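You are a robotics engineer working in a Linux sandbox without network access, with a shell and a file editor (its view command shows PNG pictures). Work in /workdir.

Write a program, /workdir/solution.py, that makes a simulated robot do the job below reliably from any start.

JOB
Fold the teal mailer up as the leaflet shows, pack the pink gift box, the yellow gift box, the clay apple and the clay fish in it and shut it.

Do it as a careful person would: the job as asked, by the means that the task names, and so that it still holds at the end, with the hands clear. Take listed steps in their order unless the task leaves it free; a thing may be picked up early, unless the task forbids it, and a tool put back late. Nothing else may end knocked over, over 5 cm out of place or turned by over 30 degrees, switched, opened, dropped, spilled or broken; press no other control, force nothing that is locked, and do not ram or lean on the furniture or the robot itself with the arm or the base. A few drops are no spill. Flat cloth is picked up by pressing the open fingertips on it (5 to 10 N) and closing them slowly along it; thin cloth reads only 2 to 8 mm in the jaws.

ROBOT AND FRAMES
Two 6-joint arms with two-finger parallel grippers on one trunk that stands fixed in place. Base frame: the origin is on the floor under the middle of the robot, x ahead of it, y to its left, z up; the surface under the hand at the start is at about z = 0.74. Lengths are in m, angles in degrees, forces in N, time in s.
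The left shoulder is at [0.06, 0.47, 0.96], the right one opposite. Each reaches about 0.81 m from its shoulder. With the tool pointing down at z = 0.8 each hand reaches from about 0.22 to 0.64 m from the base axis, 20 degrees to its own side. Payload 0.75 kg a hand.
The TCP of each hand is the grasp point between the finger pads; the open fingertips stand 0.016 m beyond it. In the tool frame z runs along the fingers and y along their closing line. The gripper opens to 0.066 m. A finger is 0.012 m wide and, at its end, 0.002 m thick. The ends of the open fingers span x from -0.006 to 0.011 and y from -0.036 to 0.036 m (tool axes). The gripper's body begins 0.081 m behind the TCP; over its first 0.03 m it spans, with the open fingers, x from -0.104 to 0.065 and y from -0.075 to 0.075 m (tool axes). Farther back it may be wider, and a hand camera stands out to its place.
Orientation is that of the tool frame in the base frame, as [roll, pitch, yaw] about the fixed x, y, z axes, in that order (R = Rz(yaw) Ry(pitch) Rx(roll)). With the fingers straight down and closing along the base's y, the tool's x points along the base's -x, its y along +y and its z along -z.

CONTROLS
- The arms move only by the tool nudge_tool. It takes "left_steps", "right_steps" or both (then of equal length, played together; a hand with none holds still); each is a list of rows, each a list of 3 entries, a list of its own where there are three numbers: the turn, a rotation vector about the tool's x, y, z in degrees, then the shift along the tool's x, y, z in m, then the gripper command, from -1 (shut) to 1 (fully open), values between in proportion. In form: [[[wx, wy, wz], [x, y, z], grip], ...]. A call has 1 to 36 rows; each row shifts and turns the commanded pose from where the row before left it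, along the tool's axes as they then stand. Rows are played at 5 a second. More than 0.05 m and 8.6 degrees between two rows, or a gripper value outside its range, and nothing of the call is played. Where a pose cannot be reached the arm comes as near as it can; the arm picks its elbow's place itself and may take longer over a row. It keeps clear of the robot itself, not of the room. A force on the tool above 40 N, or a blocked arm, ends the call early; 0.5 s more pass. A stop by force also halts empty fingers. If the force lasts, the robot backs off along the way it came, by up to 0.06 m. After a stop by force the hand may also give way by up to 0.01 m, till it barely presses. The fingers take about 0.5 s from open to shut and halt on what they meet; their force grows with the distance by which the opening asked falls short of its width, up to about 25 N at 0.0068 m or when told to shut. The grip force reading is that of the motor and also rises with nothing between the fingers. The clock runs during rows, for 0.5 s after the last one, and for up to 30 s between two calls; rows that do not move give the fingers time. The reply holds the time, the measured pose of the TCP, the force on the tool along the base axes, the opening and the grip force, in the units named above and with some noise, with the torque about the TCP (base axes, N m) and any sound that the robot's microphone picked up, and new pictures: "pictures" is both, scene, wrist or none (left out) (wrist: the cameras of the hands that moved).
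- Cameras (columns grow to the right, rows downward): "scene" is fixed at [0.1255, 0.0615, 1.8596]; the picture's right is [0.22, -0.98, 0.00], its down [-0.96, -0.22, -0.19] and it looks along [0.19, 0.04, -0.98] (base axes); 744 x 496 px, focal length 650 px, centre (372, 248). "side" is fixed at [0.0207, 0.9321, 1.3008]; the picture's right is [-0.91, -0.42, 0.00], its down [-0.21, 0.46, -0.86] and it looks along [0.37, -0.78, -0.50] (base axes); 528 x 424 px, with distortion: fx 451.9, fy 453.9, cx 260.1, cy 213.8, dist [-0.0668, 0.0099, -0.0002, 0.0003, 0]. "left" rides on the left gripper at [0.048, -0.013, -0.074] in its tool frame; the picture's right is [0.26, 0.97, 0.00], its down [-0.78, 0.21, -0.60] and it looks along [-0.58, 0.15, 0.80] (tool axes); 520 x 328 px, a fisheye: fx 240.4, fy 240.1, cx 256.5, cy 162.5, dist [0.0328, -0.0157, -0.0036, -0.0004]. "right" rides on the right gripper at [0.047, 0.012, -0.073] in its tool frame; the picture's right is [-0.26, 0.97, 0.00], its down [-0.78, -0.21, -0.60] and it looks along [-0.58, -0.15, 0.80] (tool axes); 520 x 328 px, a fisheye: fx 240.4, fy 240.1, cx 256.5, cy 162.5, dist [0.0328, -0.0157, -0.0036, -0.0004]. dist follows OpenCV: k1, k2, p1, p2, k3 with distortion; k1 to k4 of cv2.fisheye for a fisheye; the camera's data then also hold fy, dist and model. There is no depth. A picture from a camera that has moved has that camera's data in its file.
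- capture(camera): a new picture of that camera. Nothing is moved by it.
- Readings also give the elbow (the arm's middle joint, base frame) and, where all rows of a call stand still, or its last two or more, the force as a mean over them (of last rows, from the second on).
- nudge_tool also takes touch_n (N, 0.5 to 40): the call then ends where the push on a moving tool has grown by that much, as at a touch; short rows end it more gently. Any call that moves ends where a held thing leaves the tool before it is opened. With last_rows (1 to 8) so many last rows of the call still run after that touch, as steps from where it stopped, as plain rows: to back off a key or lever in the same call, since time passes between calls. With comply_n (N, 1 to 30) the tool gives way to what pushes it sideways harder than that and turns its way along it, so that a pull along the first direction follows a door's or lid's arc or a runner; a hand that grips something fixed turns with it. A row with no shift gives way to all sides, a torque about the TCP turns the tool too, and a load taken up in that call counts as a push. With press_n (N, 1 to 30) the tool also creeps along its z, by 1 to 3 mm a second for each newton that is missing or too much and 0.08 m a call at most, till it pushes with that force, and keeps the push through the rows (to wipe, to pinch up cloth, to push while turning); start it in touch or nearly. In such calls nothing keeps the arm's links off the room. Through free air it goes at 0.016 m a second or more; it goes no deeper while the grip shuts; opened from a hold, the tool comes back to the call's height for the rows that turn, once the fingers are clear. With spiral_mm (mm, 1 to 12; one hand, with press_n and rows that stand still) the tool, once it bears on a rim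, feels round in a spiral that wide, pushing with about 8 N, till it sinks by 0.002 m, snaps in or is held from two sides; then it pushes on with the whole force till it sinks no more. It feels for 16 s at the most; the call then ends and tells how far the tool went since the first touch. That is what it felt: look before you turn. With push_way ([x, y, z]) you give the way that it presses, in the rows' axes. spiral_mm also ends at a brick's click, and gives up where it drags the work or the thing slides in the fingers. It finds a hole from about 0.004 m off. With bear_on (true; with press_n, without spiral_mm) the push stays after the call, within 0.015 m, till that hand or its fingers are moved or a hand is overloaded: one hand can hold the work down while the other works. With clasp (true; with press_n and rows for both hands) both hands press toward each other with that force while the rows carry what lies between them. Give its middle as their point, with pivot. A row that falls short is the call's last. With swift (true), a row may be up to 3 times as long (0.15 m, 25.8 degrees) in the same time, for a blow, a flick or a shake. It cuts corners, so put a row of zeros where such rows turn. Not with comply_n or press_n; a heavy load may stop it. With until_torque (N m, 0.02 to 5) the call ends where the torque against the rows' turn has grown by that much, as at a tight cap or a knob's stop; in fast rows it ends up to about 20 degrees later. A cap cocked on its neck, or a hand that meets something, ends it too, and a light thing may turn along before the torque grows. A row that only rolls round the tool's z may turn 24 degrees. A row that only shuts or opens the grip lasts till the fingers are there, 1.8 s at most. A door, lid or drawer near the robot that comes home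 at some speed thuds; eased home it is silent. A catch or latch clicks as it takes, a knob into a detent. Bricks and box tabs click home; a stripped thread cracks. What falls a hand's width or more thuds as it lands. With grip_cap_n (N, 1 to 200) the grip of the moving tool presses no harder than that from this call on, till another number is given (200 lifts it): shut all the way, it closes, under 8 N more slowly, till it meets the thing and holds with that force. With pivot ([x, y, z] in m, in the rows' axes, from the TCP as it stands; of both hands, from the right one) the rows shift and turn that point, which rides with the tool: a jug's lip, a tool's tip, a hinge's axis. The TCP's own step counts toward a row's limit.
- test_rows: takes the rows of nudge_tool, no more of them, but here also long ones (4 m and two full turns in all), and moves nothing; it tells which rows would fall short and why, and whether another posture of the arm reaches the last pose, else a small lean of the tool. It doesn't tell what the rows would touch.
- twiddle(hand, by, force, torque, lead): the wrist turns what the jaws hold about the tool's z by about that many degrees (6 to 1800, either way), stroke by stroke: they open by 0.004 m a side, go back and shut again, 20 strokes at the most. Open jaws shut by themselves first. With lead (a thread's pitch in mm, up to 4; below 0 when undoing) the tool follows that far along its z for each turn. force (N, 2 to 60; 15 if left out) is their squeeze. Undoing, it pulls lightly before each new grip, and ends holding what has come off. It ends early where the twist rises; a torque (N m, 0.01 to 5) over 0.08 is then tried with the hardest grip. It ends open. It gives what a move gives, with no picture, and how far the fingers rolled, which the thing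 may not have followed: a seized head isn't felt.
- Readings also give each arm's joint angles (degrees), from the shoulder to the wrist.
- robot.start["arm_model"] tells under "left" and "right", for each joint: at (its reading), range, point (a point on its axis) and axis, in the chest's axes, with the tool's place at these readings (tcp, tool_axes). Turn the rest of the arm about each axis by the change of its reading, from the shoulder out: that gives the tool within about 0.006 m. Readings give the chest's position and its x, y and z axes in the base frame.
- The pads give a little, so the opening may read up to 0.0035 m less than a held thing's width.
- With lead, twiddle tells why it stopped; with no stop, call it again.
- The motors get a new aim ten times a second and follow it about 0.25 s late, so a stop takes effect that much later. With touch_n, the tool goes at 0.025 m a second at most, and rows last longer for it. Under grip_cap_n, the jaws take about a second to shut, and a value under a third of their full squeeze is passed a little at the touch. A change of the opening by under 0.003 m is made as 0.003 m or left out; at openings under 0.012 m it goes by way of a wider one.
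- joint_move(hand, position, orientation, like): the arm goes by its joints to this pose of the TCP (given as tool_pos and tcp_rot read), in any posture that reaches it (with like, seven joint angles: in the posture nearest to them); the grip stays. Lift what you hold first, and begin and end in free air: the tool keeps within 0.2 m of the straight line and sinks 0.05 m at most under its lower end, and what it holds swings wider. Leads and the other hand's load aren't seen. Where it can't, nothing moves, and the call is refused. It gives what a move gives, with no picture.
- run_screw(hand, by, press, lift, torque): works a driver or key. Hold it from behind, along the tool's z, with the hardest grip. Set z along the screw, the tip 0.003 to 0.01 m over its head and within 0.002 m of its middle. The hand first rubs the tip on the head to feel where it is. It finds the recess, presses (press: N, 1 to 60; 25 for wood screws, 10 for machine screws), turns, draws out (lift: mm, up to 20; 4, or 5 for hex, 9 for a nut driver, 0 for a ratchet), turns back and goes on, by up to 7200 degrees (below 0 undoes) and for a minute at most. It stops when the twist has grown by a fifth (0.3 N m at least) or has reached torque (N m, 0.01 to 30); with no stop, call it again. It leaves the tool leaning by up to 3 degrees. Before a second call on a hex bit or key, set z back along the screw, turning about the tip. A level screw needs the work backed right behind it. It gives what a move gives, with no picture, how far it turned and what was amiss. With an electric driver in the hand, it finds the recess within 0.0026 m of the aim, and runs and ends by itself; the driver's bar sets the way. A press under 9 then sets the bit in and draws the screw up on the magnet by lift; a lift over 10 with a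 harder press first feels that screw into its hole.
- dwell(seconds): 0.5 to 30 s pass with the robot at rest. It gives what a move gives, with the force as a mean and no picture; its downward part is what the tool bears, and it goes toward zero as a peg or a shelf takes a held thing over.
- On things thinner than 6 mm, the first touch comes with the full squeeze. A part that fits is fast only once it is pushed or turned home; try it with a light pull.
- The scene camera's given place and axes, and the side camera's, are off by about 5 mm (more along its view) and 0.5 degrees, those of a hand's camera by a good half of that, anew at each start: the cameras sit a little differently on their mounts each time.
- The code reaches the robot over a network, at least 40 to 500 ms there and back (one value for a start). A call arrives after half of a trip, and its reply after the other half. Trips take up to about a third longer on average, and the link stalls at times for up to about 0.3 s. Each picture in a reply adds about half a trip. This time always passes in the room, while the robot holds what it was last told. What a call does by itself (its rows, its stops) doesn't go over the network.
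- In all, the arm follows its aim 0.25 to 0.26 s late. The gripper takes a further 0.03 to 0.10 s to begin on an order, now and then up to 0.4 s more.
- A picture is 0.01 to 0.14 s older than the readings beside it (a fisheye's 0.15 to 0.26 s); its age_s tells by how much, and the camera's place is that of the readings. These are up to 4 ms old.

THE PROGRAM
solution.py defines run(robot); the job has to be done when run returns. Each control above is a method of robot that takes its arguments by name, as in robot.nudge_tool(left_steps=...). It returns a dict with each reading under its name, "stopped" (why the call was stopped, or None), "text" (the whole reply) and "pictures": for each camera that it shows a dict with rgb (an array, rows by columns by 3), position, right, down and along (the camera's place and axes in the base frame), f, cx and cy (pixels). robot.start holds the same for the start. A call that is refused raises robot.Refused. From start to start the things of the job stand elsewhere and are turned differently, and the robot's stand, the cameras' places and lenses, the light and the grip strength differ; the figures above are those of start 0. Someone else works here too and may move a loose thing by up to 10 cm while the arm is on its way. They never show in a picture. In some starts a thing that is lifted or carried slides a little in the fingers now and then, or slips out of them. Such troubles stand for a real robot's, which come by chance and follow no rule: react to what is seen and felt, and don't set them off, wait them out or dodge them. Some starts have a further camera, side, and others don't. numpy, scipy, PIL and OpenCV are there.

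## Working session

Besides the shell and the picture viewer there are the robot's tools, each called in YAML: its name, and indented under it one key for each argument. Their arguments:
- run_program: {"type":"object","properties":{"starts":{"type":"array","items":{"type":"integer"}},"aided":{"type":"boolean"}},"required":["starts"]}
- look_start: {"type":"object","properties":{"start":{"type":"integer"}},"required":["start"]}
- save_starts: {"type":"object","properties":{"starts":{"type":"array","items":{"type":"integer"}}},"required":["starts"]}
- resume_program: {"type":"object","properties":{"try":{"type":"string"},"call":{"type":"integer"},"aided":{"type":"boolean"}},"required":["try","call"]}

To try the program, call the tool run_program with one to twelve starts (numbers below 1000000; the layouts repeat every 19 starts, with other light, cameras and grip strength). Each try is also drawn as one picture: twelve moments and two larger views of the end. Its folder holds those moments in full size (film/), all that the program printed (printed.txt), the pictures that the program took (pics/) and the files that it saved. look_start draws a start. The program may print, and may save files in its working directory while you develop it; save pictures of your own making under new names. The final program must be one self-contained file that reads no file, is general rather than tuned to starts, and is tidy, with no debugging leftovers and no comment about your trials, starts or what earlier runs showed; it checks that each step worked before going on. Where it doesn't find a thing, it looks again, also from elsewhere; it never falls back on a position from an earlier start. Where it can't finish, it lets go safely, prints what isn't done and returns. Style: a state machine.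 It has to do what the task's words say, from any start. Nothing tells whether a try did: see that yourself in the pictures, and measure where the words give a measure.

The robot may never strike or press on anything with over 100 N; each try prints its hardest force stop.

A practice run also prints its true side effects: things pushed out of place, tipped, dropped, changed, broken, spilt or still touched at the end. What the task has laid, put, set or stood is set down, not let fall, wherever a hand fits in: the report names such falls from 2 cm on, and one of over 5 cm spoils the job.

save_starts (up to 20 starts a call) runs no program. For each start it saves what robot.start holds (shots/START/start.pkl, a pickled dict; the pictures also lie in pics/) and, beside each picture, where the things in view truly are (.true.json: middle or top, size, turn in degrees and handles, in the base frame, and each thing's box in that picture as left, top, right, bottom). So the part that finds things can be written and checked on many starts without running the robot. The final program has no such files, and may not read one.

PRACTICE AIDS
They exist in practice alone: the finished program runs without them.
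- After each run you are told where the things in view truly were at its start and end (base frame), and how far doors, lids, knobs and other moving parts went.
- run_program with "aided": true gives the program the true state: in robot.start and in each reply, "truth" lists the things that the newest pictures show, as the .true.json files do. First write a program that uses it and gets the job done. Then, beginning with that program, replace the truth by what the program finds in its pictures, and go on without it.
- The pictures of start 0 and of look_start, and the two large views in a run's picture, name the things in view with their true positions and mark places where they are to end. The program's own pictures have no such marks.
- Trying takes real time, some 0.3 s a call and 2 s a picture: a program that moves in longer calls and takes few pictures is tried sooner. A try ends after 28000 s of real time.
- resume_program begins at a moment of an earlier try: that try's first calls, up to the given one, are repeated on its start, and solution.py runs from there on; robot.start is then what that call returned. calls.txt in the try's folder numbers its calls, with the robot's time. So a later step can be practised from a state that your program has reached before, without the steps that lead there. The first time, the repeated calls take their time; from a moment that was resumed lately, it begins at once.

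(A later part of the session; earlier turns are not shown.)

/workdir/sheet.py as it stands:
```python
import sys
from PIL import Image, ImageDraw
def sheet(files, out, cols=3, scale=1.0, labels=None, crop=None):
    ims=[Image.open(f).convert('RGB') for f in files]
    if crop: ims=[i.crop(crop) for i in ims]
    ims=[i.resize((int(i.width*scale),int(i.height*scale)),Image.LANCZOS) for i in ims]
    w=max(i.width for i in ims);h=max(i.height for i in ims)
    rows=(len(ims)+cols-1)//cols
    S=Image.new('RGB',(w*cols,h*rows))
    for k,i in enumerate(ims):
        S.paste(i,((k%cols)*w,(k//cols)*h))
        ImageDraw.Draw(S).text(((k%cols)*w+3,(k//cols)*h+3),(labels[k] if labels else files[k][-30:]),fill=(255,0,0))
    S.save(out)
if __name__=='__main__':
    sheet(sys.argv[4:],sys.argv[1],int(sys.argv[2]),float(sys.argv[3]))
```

```bash
cd /workdir; cat > solution.py <<'E'
import numpy as np, time, os
from scipy.spatial.transform import Rotation as Rot
def show(r):
    print(r['text'])
def run(robot):
    print(os.getcwd(), os.listdir('.'))
    print(robot.start.keys())
    t=time.time()
    z=[[[0,0,0],[0,0,0],1]]
    for i in range(3):
        r=robot.nudge_tool(left_steps=z,right_steps=z); print(r['time'],r['left_tool_pos'],r['left_tcp_rot'],r['right_tool_pos'],r['right_tcp_rot'],time.time()-t)
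    show(r); print(r.keys())
    for i in range(3):
        r=robot.nudge_tool(left_steps=[[[0,0,0],[0,0.03,0],1]]*3,right_steps=[[[0,0,0],[0,-0.03,0],1]]*3); print(r['time'],r['left_tool_pos'],r['left_tcp_rot'],r['right_tool_pos'],r['right_tcp_rot'],time.time()-t)
    r=robot.capture(camera='scene'); print(r.keys(),time.time()-t); print(r['text']); print(r.get('truth'))
    for i in range(3):
        r=robot.nudge_tool(left_steps=[[[0,0,0],[0,-0.03,0],-1]]*3,right_steps=[[[0,0,0],[0,0.03,0],-1]]*3); print(r['time'],r['left_tool_pos'],r['left_tcp_rot'],r['right_tool_pos'],r['right_tcp_rot'],time.time()-t)
    r=robot.nudge_tool(left_steps=[[[0,0,0],[0,0,0],-1]]*30,pictures='both');print(r['pictures'].keys(),time.time()-t); show(r)
    r=robot.test_rows(left_steps=[[[0,0,0],[0,-0.6,0.2],-1]]); print(r)
    r=robot.dwell(seconds=5); show(r);print(time.time()-t)
E
```

```text
(no output)
```

run_program:
  starts: [5]
  aided: true

```text
start 5: the program ran to its end; ended at 23 s after 13 calls; force stops 0; side effects: none; picture: runs/002_start5/film.png
truly, at the start (base frame, m): teal mailer middle [0.337, 0.062, 0.741], turned -95.0 degrees; pink gift box middle [0.441, -0.215, 0.749], turned 115.0 degrees; teal mailer inside top [0.341, 0.062, 0.743], turned -95.0 degrees; yellow gift box middle [0.326, -0.275, 0.749], turned -135.0 degrees; clay apple middle [0.236, 0.359, 0.749], turned 95.0 degrees; clay fish middle [0.346, 0.36, 0.75], turned -124.0 degrees; teal mailer right wall top middle [0.323, -0.093, 0.741], turned to 0.0 degrees (shut 90.0, open 0.0); teal mailer right inner wall middle [0.321, -0.125, 0.741], turned to 0.0 degrees (shut 90.0, open 0.0); teal mailer right outer wall middle [0.326, -0.06, 0.741], turned to -0.0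 degrees (shut 90.0, open 0.0); teal mailer right back ear middle [0.414, -0.061, 0.741], turned to 0.0 degrees (shut 90.0, open 0.0); teal mailer right front ear middle [0.24, -0.046, 0.741], turned to -0.0 degrees (shut 90.0, open 0.0); teal mailer right lid wing middle [0.504, -0.056, 0.741], turned to 0.0 degrees (shut 90.0, open 0.0); teal mailer back wall middle [0.425, 0.055, 0.741], turned to -0.0 degrees (shut 90.0, open 0.0); teal mailer front wall middle [0.249, 0.07, 0.741], turned to 0.0 degrees (shut 90.0, open 0.0); teal mailer left inner wall middle [0.353, 0.25, 0.741], turned to 0.0 degrees (shut 90.0, open 0.0); teal mailer left wall top middle [0.35, 0.218, 0.741], turned to 0.0 degrees (shut 90.0, open 0.0)
truly, at the end (base frame, m): teal mailer middle [0.337, 0.062, 0.741], turned -95.0 degrees; pink gift box middle [0.441, -0.215, 0.749], turned 115.0 degrees; teal mailer inside top [0.341, 0.062, 0.743], turned -95.0 degrees; yellow gift box middle [0.326, -0.275, 0.749], turned -135.0 degrees; clay apple middle [0.236, 0.359, 0.749], turned 95.0 degrees; clay fish middle [0.346, 0.36, 0.75], turned -124.0 degrees; teal mailer right wall top middle [0.323, -0.093, 0.741], turned to 0.0 degrees (shut 90.0, open 0.0); teal mailer right inner wall middle [0.321, -0.125, 0.741], turned to 0.0 degrees (shut 90.0, open 0.0); teal mailer right outer wall middle [0.326, -0.06, 0.741], turned to -0.0 degrees (shut 90.0, open 0.0); teal mailer right back ear middle [0.414, -0.061, 0.741], turned to 0.0 degrees (shut 90.0, open 0.0); teal mailer right front ear middle [0.24, -0.046, 0.741], turned to -0.0 degrees (shut 90.0, open 0.0); teal mailer right lid wing middle [0.504, -0.056, 0.741], turned to 0.0 degrees (shut 90.0, open 0.0); teal mailer back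 wall middle [0.425, 0.055, 0.741], turned to -0.0 degrees (shut 90.0, open 0.0); teal mailer front wall middle [0.249, 0.07, 0.741], turned to 0.0 degrees (shut 90.0, open 0.0); teal mailer left inner wall middle [0.353, 0.25, 0.741], turned to 0.0 degrees (shut 90.0, open 0.0); teal mailer left wall top middle [0.35, 0.218, 0.741], turned to 0.0 degrees (shut 90.0, open 0.0)
truly, parts that move: teal mailer right wall top turns from 90 (shut) to 0 (open) degrees: 0 at the start, 0 to 0 on the way, 0 at the end; teal mailer right inner wall turns from 90 (shut) to 0 (open) degrees: 0 at the start, 0 to 0 on the way, 0 at the end; teal mailer right outer wall turns from 90 (shut) to 0 (open) degrees: -0 at the start, -0 to -0 on the way, -0 at the end; teal mailer right back ear turns from 90 (shut) to 0 (open) degrees: 0 at the start, 0 to 0 on the way, 0 at the end; teal mailer right front ear turns from 90 (shut) to 0 (open) degrees: -0 at the start, -0 to -0 on the way, -0 at the end; teal mailer right lid wing turns from 90 (shut) to 0 (open) degrees: 0 at the start, 0 to 0 on the way, 0 at the end; teal mailer back wall turns from 90 (shut) to 0 (open) degrees: -0 at the start, -0 to -0 on the way, -0 at the end; teal mailer front wall turns from 90 (shut) to 0 (open) degrees: 0 at the start, 0 to 0 on the way, 0 at the end
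096, 0.741], 'now': 0.0, 'shut_open': [90.0, 0.0]}, {'name': 'teal mailer right outer wall', 'centre': [0.326, -0.06, 0.741], 'moves': 'turns', 'axis': [-1.0, 0.08, 0.0], 'pivot': [0.329, -0.03, 0.741], 'now': -0.0, 'shut_open': [90.0, 0.0]}, {'name': 'teal mailer right back ear', 'centre': [0.414, -0.061, 0.741], 'handles': [[0.408, -0.081, 0.741]], 'moves': 'turns', 'axis': [-1.0, 0.08, 0.0], 'pivot': [0.418, -0.035, 0.741], 'now': 0.0, 'shut_open': [90.0, 0.0]}, {'name': 'teal mailer right front ear', 'centre': [0.24, -0.046, 0.741], 'handles': [[0.242, -0.067, 0.741]], 'moves': 'turns', 'axis': [-1.0, 0.08, 0.0], 'pivot': [0.24, -0.02, 0.741], 'now': -0.0, 'shut_open': [90.0, 0.0]}, {'name': 'teal mailer right lid wing', 'centre': [0.504, -0.056, 0.741], 'handles': [[0.514, -0.077, 0.741]], 'moves': 'turns', 'axis': [-1.0, 0.08, 0.0], 'pivot': [0.503, -0.034, 0.741], 'now': 0.0, 'shut_open': [90.0, 0.0]}, {'name': 'teal mailer back wall', 'centre': [0.425, 0.055, 0.741], 'moves': 'turns', 'axis': [-0.08, -1.0, 0.0], 'pivot': [0.395, 0.057, 0.741], 'now': -0.0, 'shut_open': [90.0, 0.0]}, {'name': 'teal mailer front wall', 'centre': [0.249, 0.07, 0.741], 'moves': 'turns', 'axis': [0.08, 1.0, 0.0], 'pivot': [0.278, 0.067, 0.741], 'now': 0.0, 'shut_open': [90.0, 0.0]}, {'name': 'teal mailer left inner wall', 'centre': [0.353, 0.25, 0.741], 'handles': [[0.354, 0.271, 0.741]], 'moves': 'turns', 'axis': [1.0, -0.08, 0.0], 'pivot': [0.35, 0.221, 0.741], 'now': 0.0, 'shut_open': [90.0, 0.0]}, {'name': 'teal mailer left wall top', 'centre': [0.35, 0.218, 0.741], 'moves': 'turns', 'axis': [1.0, -0.08, 0.0], 'pivot': [0.349, 0.214, 0.741], 'now': 0.0, 'shut_open': [90.0, 0.0]}], 'pictures': {}}
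time: 22.5
left_tool_pos: [0.4019, 0.3211, 1.0477]
left_tcp_rot: [179.9, -0.6, 179.8]
left_force: [-2.8, 2.0, -1.2]
left_mean force: [-3.79, 1.88, -1.83]
left_wrist_torque: [-0.05, -0.11, -0.01]
left_grip_width: 0.0
left_finger_force: 21.6
left_joint angles: [23.4, 3.0, 0.0, 88.8, 0.2, 88.9, 23.2]
left_elbow: [0.129, 0.44, 1.257]
right_tool_pos: [0.3351, -0.1022, 0.9941]
right_tcp_rot: [-179.5, -0.5, -179.7]
right_force: [-3.2, -4.6, -1.8]
right_mean force: [-3.75, -5.06, -1.45]
right_wrist_torque: [0.13, 0.0, 0.05]
right_grip_width: 0.0
right_finger_force: 21.1
right_joint angles: [53.2, 20.9, 0.0, 73.9, 0.1, 85.9, 52.8]
right_elbow: [0.158, -0.34, 1.2191]
chest position: [-0.0, -0.0, 0.96]
chest axes: [[1.0, 0.0, 0.0], [0.0, 1.0, 0.0], [0.0, 0.0, 1.0]]
12.739568710327148
```

```bash
cd /workdir; ls -R runs | head -40; cut -c1-250 runs/002_start5/printed.txt | grep -v '^left_\|^right_\|^chest' | head -40; cut -c1-200 runs/002_start5/calls.txt
```

```text
runs:
002_start5

runs/002_start5:
calls.txt
film
film.png
pics
printed.txt
solution.py

runs/002_start5/film:
00_0s.png
01_0s.png
02_6s.png
03_6s.png
04_6s.png
05_6s.png
06_17s.png
07_17s.png
08_23s.png
09_23s.png
10_23s.png
11_23s.png

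runs/002_start5/pics:
000_left.json
000_left.png
000_right.json
000_right.png
000_scene.json
000_scene.png
000_side.json
000_side.png
008_scene.json
008_scene.png
012_left.json
012_left.png
012_scene.json
012_scene.png
/workdir/runs/002_start5 ['.link', 'solution.py', 'printed.txt', 'pics']
dict_keys(['stopped', 'text', 'time', 'left_tool_pos', 'left_tcp_rot', 'left_force', 'left_wrist_torque', 'left_grip_width', 'left_finger_force', 'left_joint angles', 'left_elbow', 'right_tool_pos', 'right_tcp_rot', 'right_force', 'right_wrist_torque
0.8 [0.4027, 0.3189, 1.0473] [179.7, -0.7, 180.0] [0.3368, -0.101, 0.9918] [-179.2, -0.7, -179.8] 0.42700982093811035
1.6 [0.4027, 0.3189, 1.0473] [179.7, -0.7, 180.0] [0.3368, -0.101, 0.9919] [-179.2, -0.7, -179.8] 0.8347933292388916
2.5 [0.4027, 0.3189, 1.0473] [179.7, -0.7, 180.0] [0.3369, -0.101, 0.9919] [-179.2, -0.7, -179.8] 1.2831861972808838
time: 2.5
left joints allow a turn about the tool's z of: [190.0, -150.0]
right joints allow a turn about the tool's z of: [120.0, -220.0]
dict_keys(['stopped', 'text', 'time', 'left_tool_pos', 'left_tcp_rot', 'left_force', 'left_mean force', 'left_wrist_torque', 'left_grip_width', 'left_finger_force', 'left_joint angles', 'left_elbow', 'right_tool_pos', 'right_tcp_rot', 'right_force', 
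3.7 [0.4047, 0.4078, 1.0462] [179.9, -1.3, -179.9] [0.3391, -0.1895, 0.9901] [-178.9, -1.2, -179.9] 1.9220006465911865
4.9 [0.403, 0.4967, 1.0448] [-179.8, -1.2, -179.9] [0.3398, -0.2805, 0.9915] [-179.3, -1.2, -179.8] 2.5678329467773438
6.2 [0.4015, 0.5866, 1.0461] [-179.5, -0.7, -179.9] [0.3389, -0.3687, 0.9932] [-179.7, -0.9, -179.8] 3.2482337951660156
dict_keys(['stopped', 'text', 'taken', 'truth', 'pictures']) 3.8427186012268066
taken
[{'name': 'teal mailer', 'centre': [0.337, 0.062, 0.741], 'size': [0.186, 0.118, 0.003], 'yaw': -95.0, 'tilt': 0, 'foot_top_z': [0.74, 0.743]}, {'name': 'pink gift box', 'centre': [0.441, -0.215, 0.749], 'size': [0.042, 0.052, 0.019], 'yaw': 115.0, '
7.6 [0.4031, 0.4993, 1.0427] [-179.6, -1.5, 180.0] [0.3347, -0.2824, 0.9957] [-179.7, -0.6, -179.8] 4.4478864669799805
8.8 [0.4014, 0.4093, 1.0448] [-180.0, -1.1, 179.8] [0.3347, -0.1944, 0.9921] [-179.6, -0.6, -179.8] 5.048572301864624
10.1 [0.4008, 0.3218, 1.0468] [179.9, -0.7, 179.7] [0.334, -0.1041, 0.9927] [-179.4, -0.6, -179.7] 5.646132946014404
dict_keys(['scene', 'left']) 9.87217926979065
time: 16.7
left joints allow a turn about the tool's z of: [190.0, -150.0]
{'stopped': None, 'text': 'left hand would fall short: row 1 (row 1: the arm is stretched; short by 0.3 m and 0.0 degrees; no clear posture reaches the last pose from here)', 'left hand would fall short': 'row 1 (row 1: the arm is stretched; short by
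time: 22.5
12.739568710327148
1 0.8 s nudge_tool
2 1.6 s nudge_tool
3 2.5 s nudge_tool
4 3.7 s nudge_tool
5 4.9 s nudge_tool
6 6.2 s nudge_tool
7 6.3 s capture
8 7.6 s nudge_tool
9 8.8 s nudge_tool
10 10.1 s nudge_tool
11 16.7 s nudge_tool
12 16.9 s test_rows
13 22.5 s dwell
```

View /workdir/runs/002_start5/film.png

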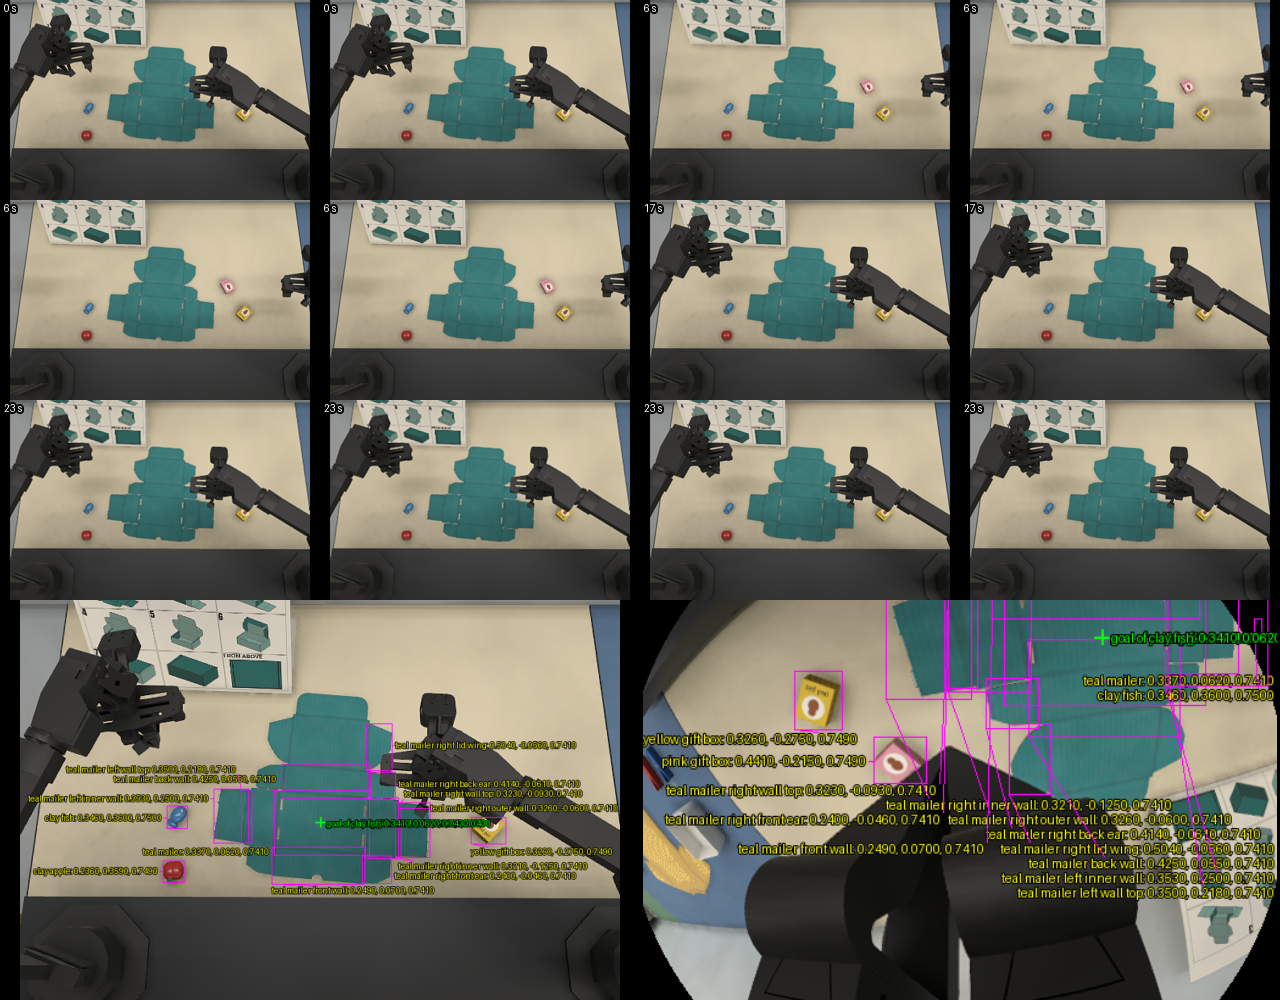

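```bash
cd /workdir
cat > lib.py <<'E'
import numpy as np, cv2, json, pickle, os, glob
from scipy.spatial.transform import Rotation as Rot
A=np.array
def unit(v): v=A(v,float); return v/np.linalg.norm(v)
def rv(v): return Rot.from_rotvec(v).as_matrix()
def Rz(d): return rv([0,0,np.radians(d)])
def Rx(d): return rv([np.radians(d),0,0])
def Ry(d): return rv([0,np.radians(d),0])
def logR(R): return Rot.from_matrix(R).as_rotvec()
def rpy(e): return Rot.from_euler('xyz',e,degrees=True).as_matrix()
def to_rpy(R): return Rot.from_matrix(R).as_euler('xyz',degrees=True).tolist()
def frame(z,y=None,x=None):
    z=unit(z)
    if y is not None:
        y=unit(A(y,float)-z*np.dot(y,z)); x=np.cross(y,z)
    else:
        x=unit(A(x,float)-z*np.dot(x,z)); y=np.cross(z,x)
    return np.column_stack([x,y,z])
def camR(c): return np.column_stack([c['right'],c['down'],c['along']])
def proj_c(c,P):
    x,y,z=P[...,0],P[...,1],P[...,2]
    m=c.get('model'); fy=c.get('fy',c['f'])
    if m=='fisheye':
        r=np.hypot(x,y)+1e-12; t=np.arctan2(r,z); k=c['dist']; t2=t*t
        s=t*(1+t2*(k[0]+t2*(k[1]+t2*(k[2]+t2*k[3]))))/r; a,b=x*s,y*s
    else:
        a,b=x/z,y/z
        if 'dist' in c:
            k=c['dist']; r2=a*a+b*b; s=1+r2*(k[0]+r2*(k[1]+r2*k[4]))
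            a,b=a*s+2*k[2]*a*b+k[3]*(r2+2*a*a), b*s+k[2]*(r2+2*b*b)+2*k[3]*a*b
    return np.stack([c['f']*a+c['cx'],fy*b+c['cy']],-1)
def proj(c,P): return proj_c(c,(A(P)-c['position'])@camR(c))
def loadpic(png):
    c=json.load(open(png[:-4]+'.json')); c={k:(A(v) if isinstance(v,list) else v) for k,v in c.items()}
    c['rgb']=cv2.imread(png)[:,:,::-1].copy(); return c
SHORT={'left':'L','right':'R'}
class Dev:
    def __init__(s,robot,resume=None):
        s.r=robot; s.last=robot.start; s.n=0; s.T={}; s.f=open('log.txt','w',buffering=1); s.hist={}
        s.cmd={h:(A(s.last[h+'_tool_pos']),rpy(s.last[h+'_tcp_rot'])) for h in SHORT} if 'left_tool_pos' in s.last else None
        s.g={'left':1,'right':1}; s.v={}
        if resume:
            s.n=resume[1]; H=pickle.load(open(glob.glob('/workdir/runs/%s*/hist.pkl'%resume[0])[0],'rb'))
            s.hist={k:v for k,v in H.items() if k<=s.n}; d=H[s.n]; s.cmd=dict(d['cmd']); s.g=dict(d['g']); s.T=dict(d['T']); s.v=dict(d['v']); s.last=d['last']
        s.truth(robot.start)
    def log(s,*a): print(*a,file=s.f)
    def truth(s,r):
        s.fresh=set()
        for t in r.get('truth',[]): k=t['name'].replace('teal mailer ',''); s.T[k]=t; s.fresh.add(k)
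    def meas(s,h): return A(s.last[h+'_tool_pos']),rpy(s.last[h+'_tcp_rot'])
    def after(s,r,tag=''):
        s.n+=1; s.truth(r)
        if 'left_tool_pos' in r: s.last={k:v for k,v in r.items() if k not in('pictures','truth')}
        s.hist[s.n]=dict(cmd=dict(s.cmd),g=dict(s.g),T=dict(s.T),v=dict(s.v),last=s.last,fresh=set(s.fresh))
        pickle.dump(s.hist,open('hist.pkl','wb'))
    def M(s):
        m=s.T['teal mailer']; return A(m['centre'])*[1,1,0]+[0,0,0.74],Rz(m['yaw'])
    def angles(s):
        ab=lambda k:''.join(w[0] for w in k.split()) if k not in('lid',) else k
        m=s.T['teal mailer']
        return 'M%s y%d t%d '%(m['centre'],m['yaw'],m['tilt'])+' '.join('%s=%d'%(ab(k),t['now']) for k,t in sorted(s.T.items()) if k in s.fresh and 'now' in t and abs(t['now'])>0.5)
    def state(s,hs,tag=''):
        o='%d %s t=%.0f'%(s.n,tag,s.last['time'])
        for h in hs:
            p,R=s.meas(h); c,Rc=s.cmd[h]
            o+=' %s e%s r%s F%s w%.1f'%(SHORT[h],np.round((p-c)*1e3,1).tolist(),np.round(np.degrees(logR(R@Rc.T)),1).tolist(),np.round(s.last[h+'_force']).astype(int).tolist(),s.last[h+'_grip_width']*1e3)
        ex=[l for l in s.last['text'].split('\n') if not l.startswith(('time','left_','right_','chest')) and 'joints allow' not in l]
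        s.log(o,'|',s.angles() if s.T else '',ex or '')
    def rows(s,h,path):
        p,R=s.cmd[h]; out=[]
        for q,Q,g in path:
            out.append([np.degrees(logR(R.T@Q)).tolist(),(R.T@(q-p)).tolist(),float(g)]); p,R=q,Q
        return out
    def play(s,paths,tag='',**kw):
        n=max(len(p) for p in paths.values()); paths={h:p+[p[-1]]*(n-len(p)) for h,p in paths.items()}
        pics=kw.pop('pictures',None)
        for i in range(0,n,36):
            a={h+'_steps':s.rows(h,p[i:i+36]) for h,p in paths.items()}
            if pics and i+36>=n: a['pictures']=pics
            r=s.r.nudge_tool(**a,**kw)
            for h,p in paths.items():
                q,Q,g=p[i:i+36][-1]; s.cmd[h]=(q,Q); s.g[h]=g
                if r['stopped']: s.cmd[h]=(A(r[h+'_tool_pos']),rpy(r[h+'_tcp_rot']))
            s.after(r); s.state(paths,tag)
            if r['stopped']: s.log('STOPPED',r['stopped']); break
        return r
    def line(s,h,way,step=0.03,deg=7):
        p,R=s.cmd[h]; g=s.g[h]; out=[]
        for w in way:
            q=p if w[0] is None else A(w[0],float); Q=R if len(w)<2 or w[1] is None else w[1]; g=g if len(w)<3 or w[2] is None else w[2]
            d=logR(R.T@Q); n=max(1,int(np.ceil(max(np.linalg.norm(q-p)/step,np.degrees(np.linalg.norm(d))/deg))))
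            out+=[(p+(q-p)*k/n,R@rv(d*k/n),g) for k in range(1,n+1)]; p,R=q,Q
        return out
    def go(s,tag='',left=None,right=None,step=0.03,deg=7,**kw):
        return s.play({h:s.line(h,w,step,deg) for h,w in(('left',left),('right',right)) if w},tag,**kw)
    def cap(s,*cams):
        out=[]
        for c in cams:
            r=s.r.capture(camera=c); s.after(r); out.append(r['pictures'][c])
        return out
    def dwell(s,t):
        r=s.r.dwell(seconds=t); s.after(r); s.state([],'dwell')
    def jmove(s,h,p,R,**kw):
        r=s.r.joint_move(hand=h,position=list(map(float,p)),orientation=to_rpy(R),**kw); s.cmd[h]=(A(p,float),R); s.after(r); s.state([h],'jm')
E
cat > solution.py <<'E'
import sys; sys.path.insert(0,'/workdir')
from lib import *
def run(robot):
    d=Dev(robot)
    # leaflet
    d.go('look',left=[([0.50,0.33,1.0],frame([0.1,0,-1],y=[0,1,0]))],right=[([0.35,-0.3,1.05],)]); d.cap('left')
    d.go('look',left=[([0.52,0.33,0.97],frame([0.3,0,-1],y=[0,1,0]))]); d.cap('left')
    d.go('back',left=[([0.35,0.5,1.05],frame([0,0,-1],y=[0,1,0]))])
    d.go('up',right=[([0.25,0.0,1.45],frame([0,1,0],y=[1,0,0]))]); d.cap('scene')
    R=d.cmd['right'][1]
    d.go('up',right=[(None,None,-1)]*4); d.cap('scene','right')
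    d.go('up',right=[(None,R@Rz(-90),-1)]); d.cap('scene')
    d.go('up',right=[(None,None,1)]*4); d.cap('scene','right')
    d.go('up',right=[(None,R@Rz(-180),1)]); d.cap('scene')
E
```

```text
(no output)
```

run_program:
  starts: [5]
  aided: true

```text
start 5: the program ran to its end; ended at 22 s after 17 calls; force stops 0; side effects: none; picture: runs/003_start5/film.png
truly, at the start (base frame, m): teal mailer middle [0.337, 0.062, 0.741], turned -95.0 degrees; pink gift box middle [0.441, -0.215, 0.749], turned 115.0 degrees; teal mailer inside top [0.341, 0.062, 0.743], turned -95.0 degrees; yellow gift box middle [0.326, -0.275, 0.749], turned -135.0 degrees; clay apple middle [0.236, 0.359, 0.749], turned 95.0 degrees; clay fish middle [0.346, 0.36, 0.75], turned -124.0 degrees; teal mailer right wall top middle [0.323, -0.093, 0.741], turned to 0.0 degrees (shut 90.0, open 0.0); teal mailer right inner wall middle [0.321, -0.125, 0.741], turned to 0.0 degrees (shut 90.0, open 0.0); teal mailer right outer wall middle [0.326, -0.06, 0.741], turned to -0.0 degrees (shut 90.0, open 0.0); teal mailer right back ear middle [0.414, -0.061, 0.741], turned to 0.0 degrees (shut 90.0, open 0.0); teal mailer right front ear middle [0.24, -0.046, 0.741], turned to -0.0 degrees (shut 90.0, open 0.0); teal mailer right lid wing middle [0.504, -0.056, 0.741], turned to 0.0 degrees (shut 90.0, open 0.0); teal mailer back wall middle [0.425, 0.055, 0.741], turned to -0.0 degrees (shut 90.0, open 0.0); teal mailer front wall middle [0.249, 0.07, 0.741], turned to 0.0 degrees (shut 90.0, open 0.0); teal mailer left inner wall middle [0.353, 0.25, 0.741], turned to 0.0 degrees (shut 90.0, open 0.0); teal mailer left wall top middle [0.35, 0.218, 0.741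], turned to 0.0 degrees (shut 90.0, open 0.0)
truly, at the end (base frame, m): teal mailer middle [0.337, 0.062, 0.741], turned -95.0 degrees; pink gift box middle [0.441, -0.215, 0.749], turned 115.0 degrees; teal mailer inside top [0.341, 0.062, 0.743], turned -95.0 degrees; yellow gift box middle [0.326, -0.275, 0.749], turned -135.0 degrees; clay apple middle [0.236, 0.359, 0.749], turned 95.0 degrees; clay fish middle [0.346, 0.36, 0.75], turned -124.0 degrees; teal mailer left inner wall middle [0.353, 0.25, 0.741], turned to 0.0 degrees (shut 90.0, open 0.0); teal mailer left wall top middle [0.35, 0.218, 0.741], turned to 0.0 degrees (shut 90.0, open 0.0); teal mailer left outer wall middle [0.347, 0.185, 0.741], turned to -0.0 degrees (shut 90.0, open 0.0); teal mailer left front ear middle [0.26, 0.186, 0.741], turned to -0.0 degrees (shut 90.0, open 0.0)
truly, parts that move: teal mailer right wall top turns from 90 (shut) to 0 (open) degrees: 0 at the start, 0 to 0 on the way, 0 at the end; teal mailer right inner wall turns from 90 (shut) to 0 (open) degrees: 0 at the start, 0 to 0 on the way, 0 at the end; teal mailer right outer wall turns from 90 (shut) to 0 (open) degrees: -0 at the start, -0 to -0 on the way, -0 at the end; teal mailer right back ear turns from 90 (shut) to 0 (open) degrees: 0 at the start, 0 to 0 on the way, 0 at the end; teal mailer right front ear turns from 90 (shut) to 0 (open) degrees: -0 at the start, -0 to -0 on the way, -0 at the end; teal mailer right lid wing turns from 90 (shut) to 0 (open) degrees: 0 at the start, 0 to 0 on the way, 0 at the end; teal mailer back wall turns from 90 (shut) to 0 (open) degrees: -0 at the start, -0 to -0 on the way, -0 at the end; teal mailer front wall turns from 90 (shut) to 0 (open) degrees: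 0 at the start, 0 to 0 on the way, 0 at the end
```

```bash
cd /workdir; cat runs/003*/log.txt | cut -c1-200; ls runs/003*/pics/*.png | xargs -n1 basename | tr '\n' ' '; python3 - <<'E'
import sys,glob; sys.path.insert(0,'/workdir')
from lib import *
from sheet import sheet
fs=sorted(glob.glob('runs/003*/pics/*scene.png'))[1:]
ims=[]
for f in fs:
    c=loadpic(f); u,v=proj(c,A([0.25,-0.06,1.45])).astype(int)
    im=cv2.copyMakeBorder(c['rgb'],200,200,200,200,cv2.BORDER_CONSTANT)[v+200-190:v+200+190,u+200-160:u+200+160]
    im=(255*(im/255.)**0.55).astype(np.uint8)
    ims.append(cv2.resize(im,None,fx=1.25,fy=1.25,interpolation=cv2.INTER_CUBIC))
cv2.imwrite('view/a.png',np.hstack(ims)[:,:,::-1])
sheet(sorted(glob.glob('runs/003*/pics/*left.png'))[1:]+sorted(glob.glob('runs/003*/pics/*right.png'))[1:],'view/b.png',2,1.8)
E
```

```text
1 look t=2 L e[-4.0, -1.1, -0.8] r[-0.1, 0.4, 0.1] F[-9, 3, -3] w65.9 R e[4.9, 2.2, -3.2] r[0.3, 0.3, -0.1] F[8, 4, 2] w65.9 | M[0.337, 0.062, 0.741] y-95 t0  
3 look t=3 L e[1.0, -0.3, -7.9] r[-0.0, 1.4, 0.1] F[12, -4, 0] w65.9 | M[0.337, 0.062, 0.741] y-95 t0  
5 back t=6 L e[2.9, -1.4, -2.8] r[-0.5, -0.2, 0.1] F[8, 1, 2] w65.9 | M[0.337, 0.062, 0.741] y-95 t0  
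6 up t=10 R e[-4.0, -3.4, -1.0] r[-0.1, -0.2, 0.6] F[-6, -8, -10] w65.9 | M[0.337, 0.062, 0.741] y-95 t0  
8 up t=12 R e[-2.4, -3.7, 1.2] r[-0.1, -0.2, -0.2] F[-3, -5, -7] w0.0 | M[0.337, 0.062, 0.741] y-95 t0  
11 up t=16 R e[-1.3, -1.7, 0.3] r[0.0, 0.1, -0.1] F[0, 0, -1] w0.0 | M[0.337, 0.062, 0.741] y-95 t0  
13 up t=18 R e[-1.3, -1.7, 0.3] r[-0.0, -0.1, -0.1] F[1, 0, 1] w65.9 | M[0.337, 0.062, 0.741] y-95 t0  
16 up t=21 R e[-1.7, -3.0, 1.5] r[-0.2, 0.0, -0.1] F[-6, -6, -9] w65.9 | M[0.337, 0.062, 0.741] y-95 t0  
000_left.png 000_right.png 000_scene.png 000_side.png 002_left.png 004_left.png 008_scene.png 010_scene.png 011_right.png 013_scene.png 015_scene.png 016_right.png 018_scene.png 
```

View /workdir/view/a.png

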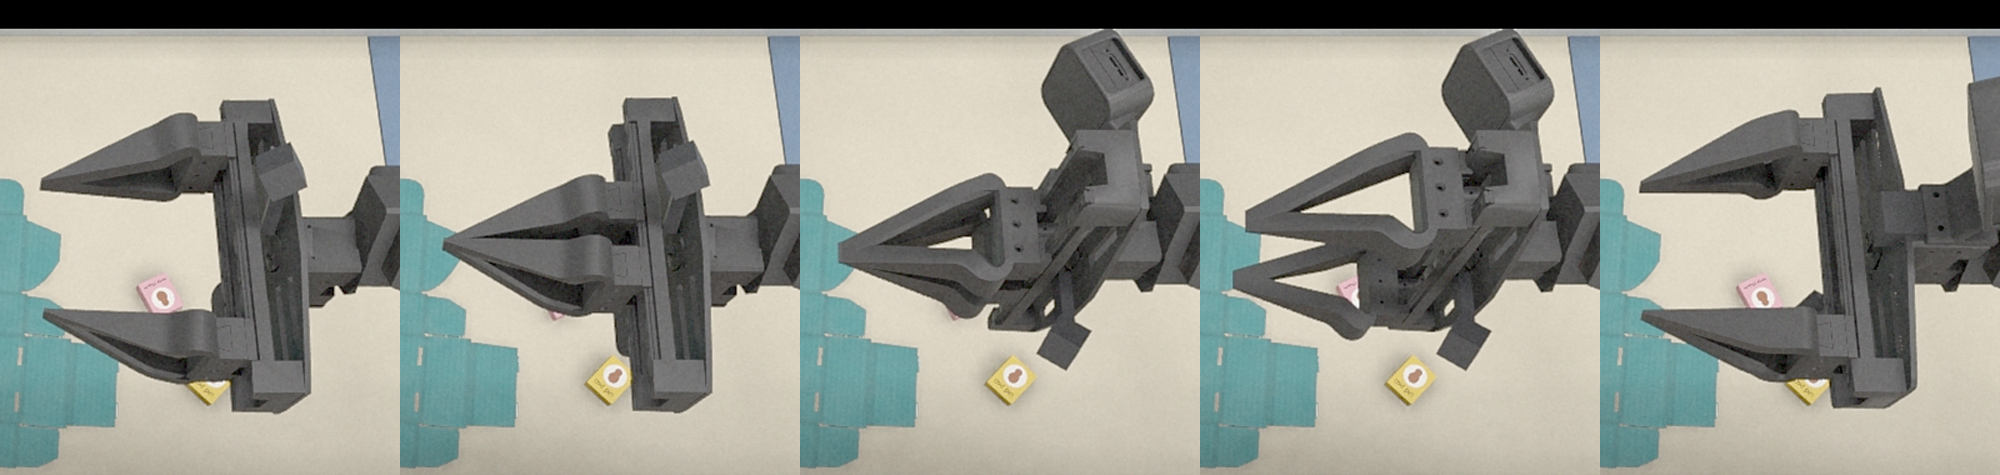

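View /workdir/view/b.png

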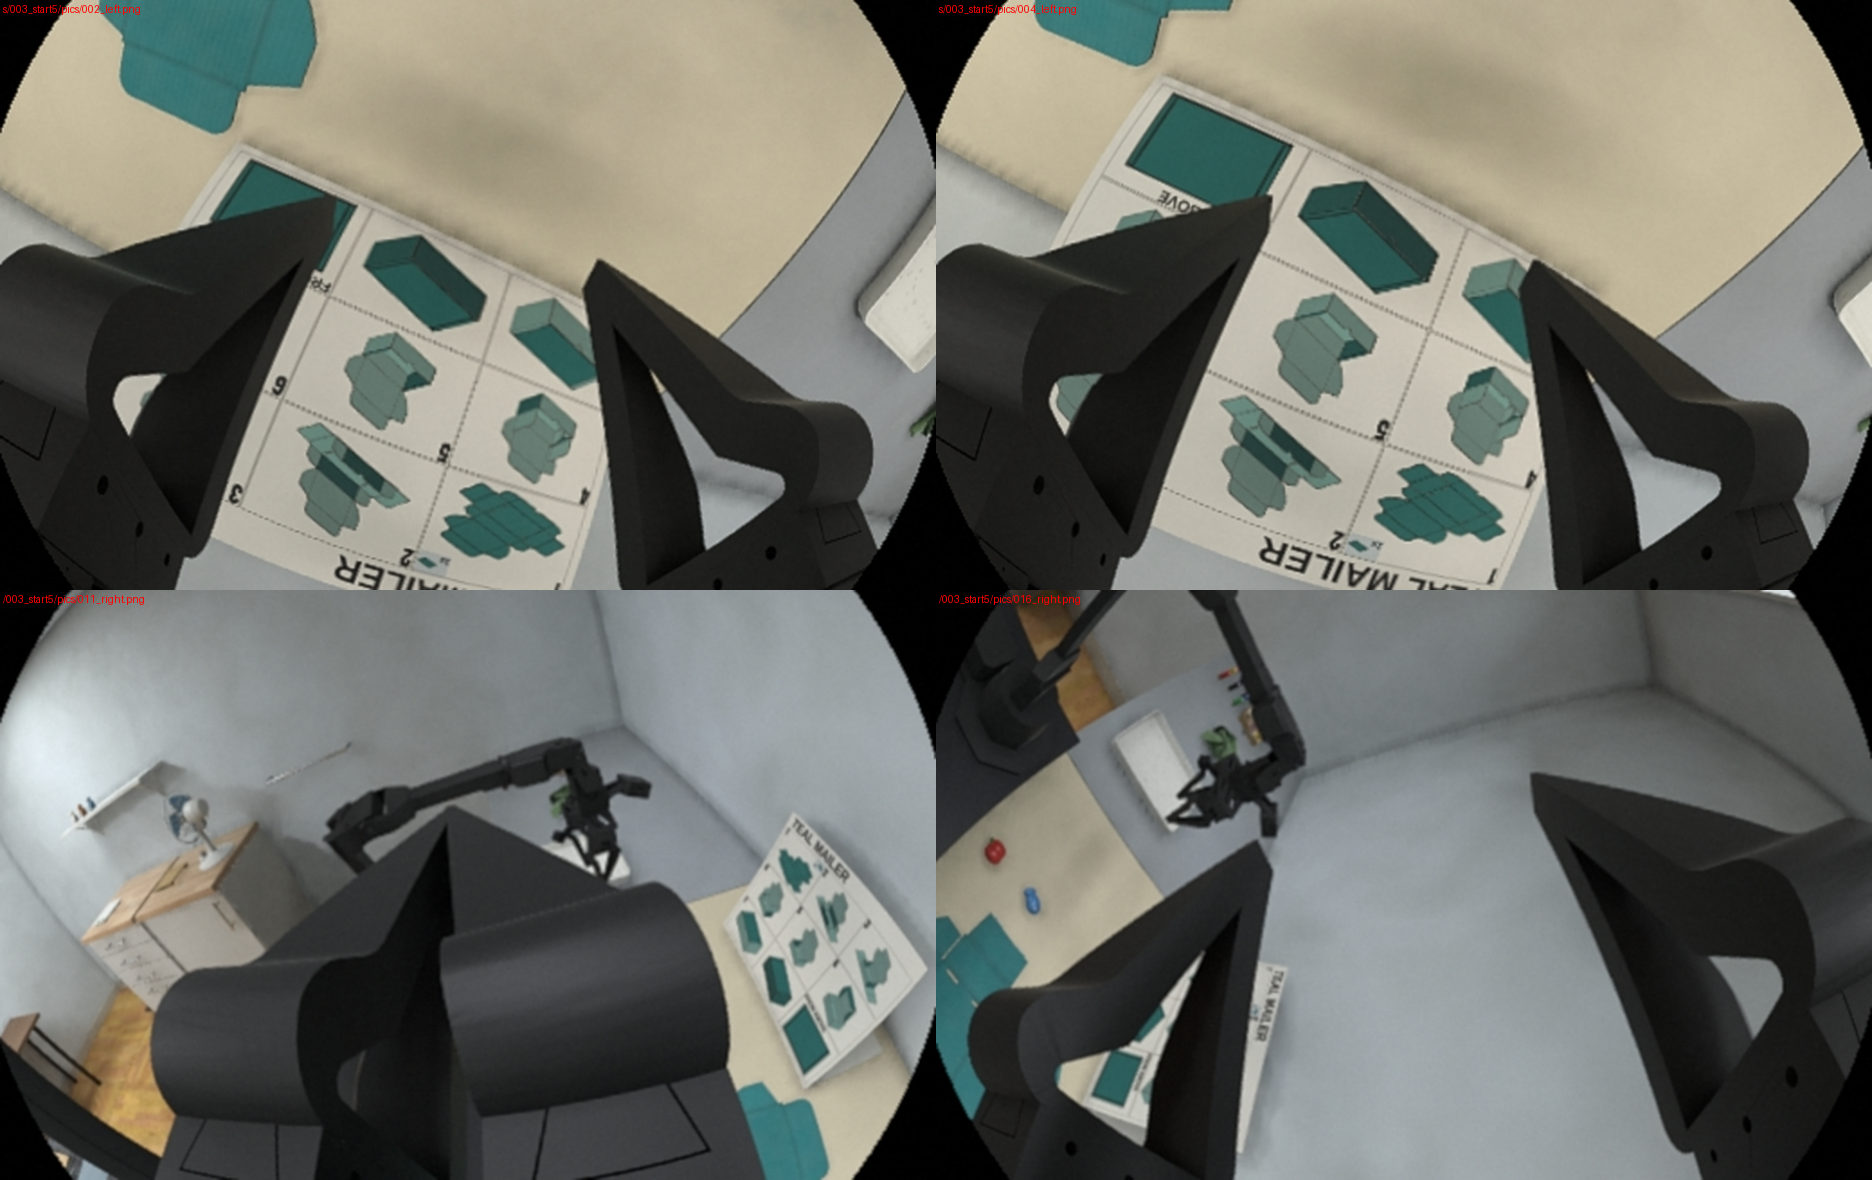

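```bash
cd /workdir; python3 - <<'E'
import sys,glob; sys.path.insert(0,'/workdir')
from lib import *
c=loadpic('runs/002_start5/pics/008_scene.png')
s=3.0
u=np.arange(-240,240,1/s); v=np.arange(305,-135,-1/s)
U,V=np.meshgrid(u,v)
P=np.stack([U,V,0*U+3],-1)/1e3@Rz(-95).T+[0.337,0.062,0.74]
px=proj(c,P).astype(np.float32)
im=cv2.remap(c['rgb'],px[...,0],px[...,1],cv2.INTER_CUBIC)
for x in range(-240,240,20):
    for y in range(-120,301,20):
        cv2.circle(im,(int((x+240)*s),int((305-y)*s)),3 if x%100==0 and y%100==0 else 1,(255,0,0),-1)
cv2.imwrite('view/a.png',im[:,:,::-1])
E
```

```text
(no output)
```

View /workdir/view/a.png

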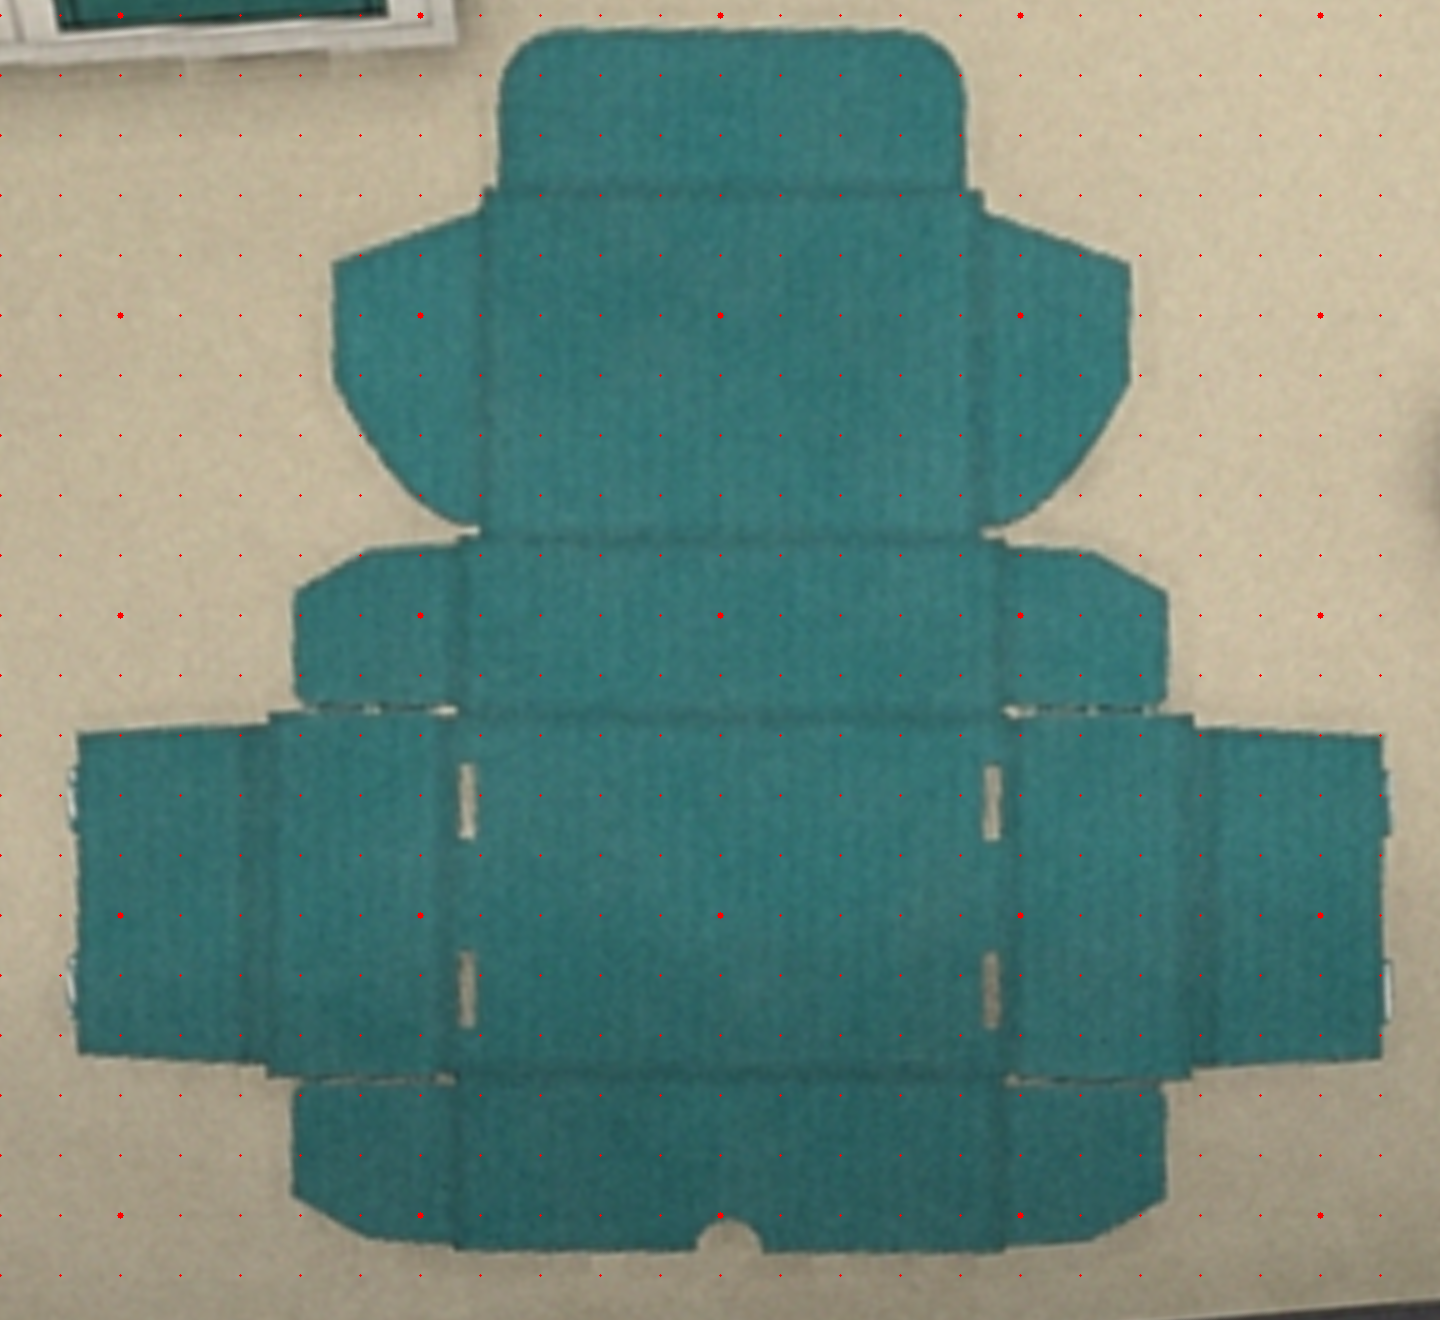

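```bash
cd /workdir
cat > solution.py <<'E'
import sys; sys.path.insert(0,'/workdir')
from lib import *
def run(robot):
    d=Dev(robot)
    o,M=d.M()
    W=lambda u,v,z:o+M@A([u,v,z])/1e3
    def tip(P,R,y=0): return P-R@A([0,y,0.016])
    s=np.sin(np.radians(45))
    RL=frame(M@[0.5,0,-0.866],y=M@[-1,0,0])
    RR=frame(M@[-s,0,-s],y=M@[-1,0,0])
    d.go('a',left=[(tip(W(-30,0,60),RL),RL,-1)],right=[(tip(W(235,0,60),RR),RR,-1)]); d.cap('scene','right','left')
    for z in (20,10,0,-10,-20):
        d.go('dn',left=[(tip(W(-30,0,z),RL),)],right=[(tip(W(235,0,max(z,-8)),RR),)],step=0.005)
    for u in (225,218,212,206):
        d.go('in',right=[(tip(W(u,0,-6),RR),)],step=0.003); d.cap('right')
    for u,z in ((205,2),(204,10),(200,20),(190,35),(170,50),(140,60),(100,60)):
        d.go('up',right=[(tip(W(u,0,z),RR),)],step=0.004); d.cap('right','side')
    d.go('off',right=[(tip(W(200,0,100),RR),)],step=0.01); d.cap('scene')
    d.dwell(5); d.dwell(20); d.cap('scene')
E
```

```text
(no output)
```

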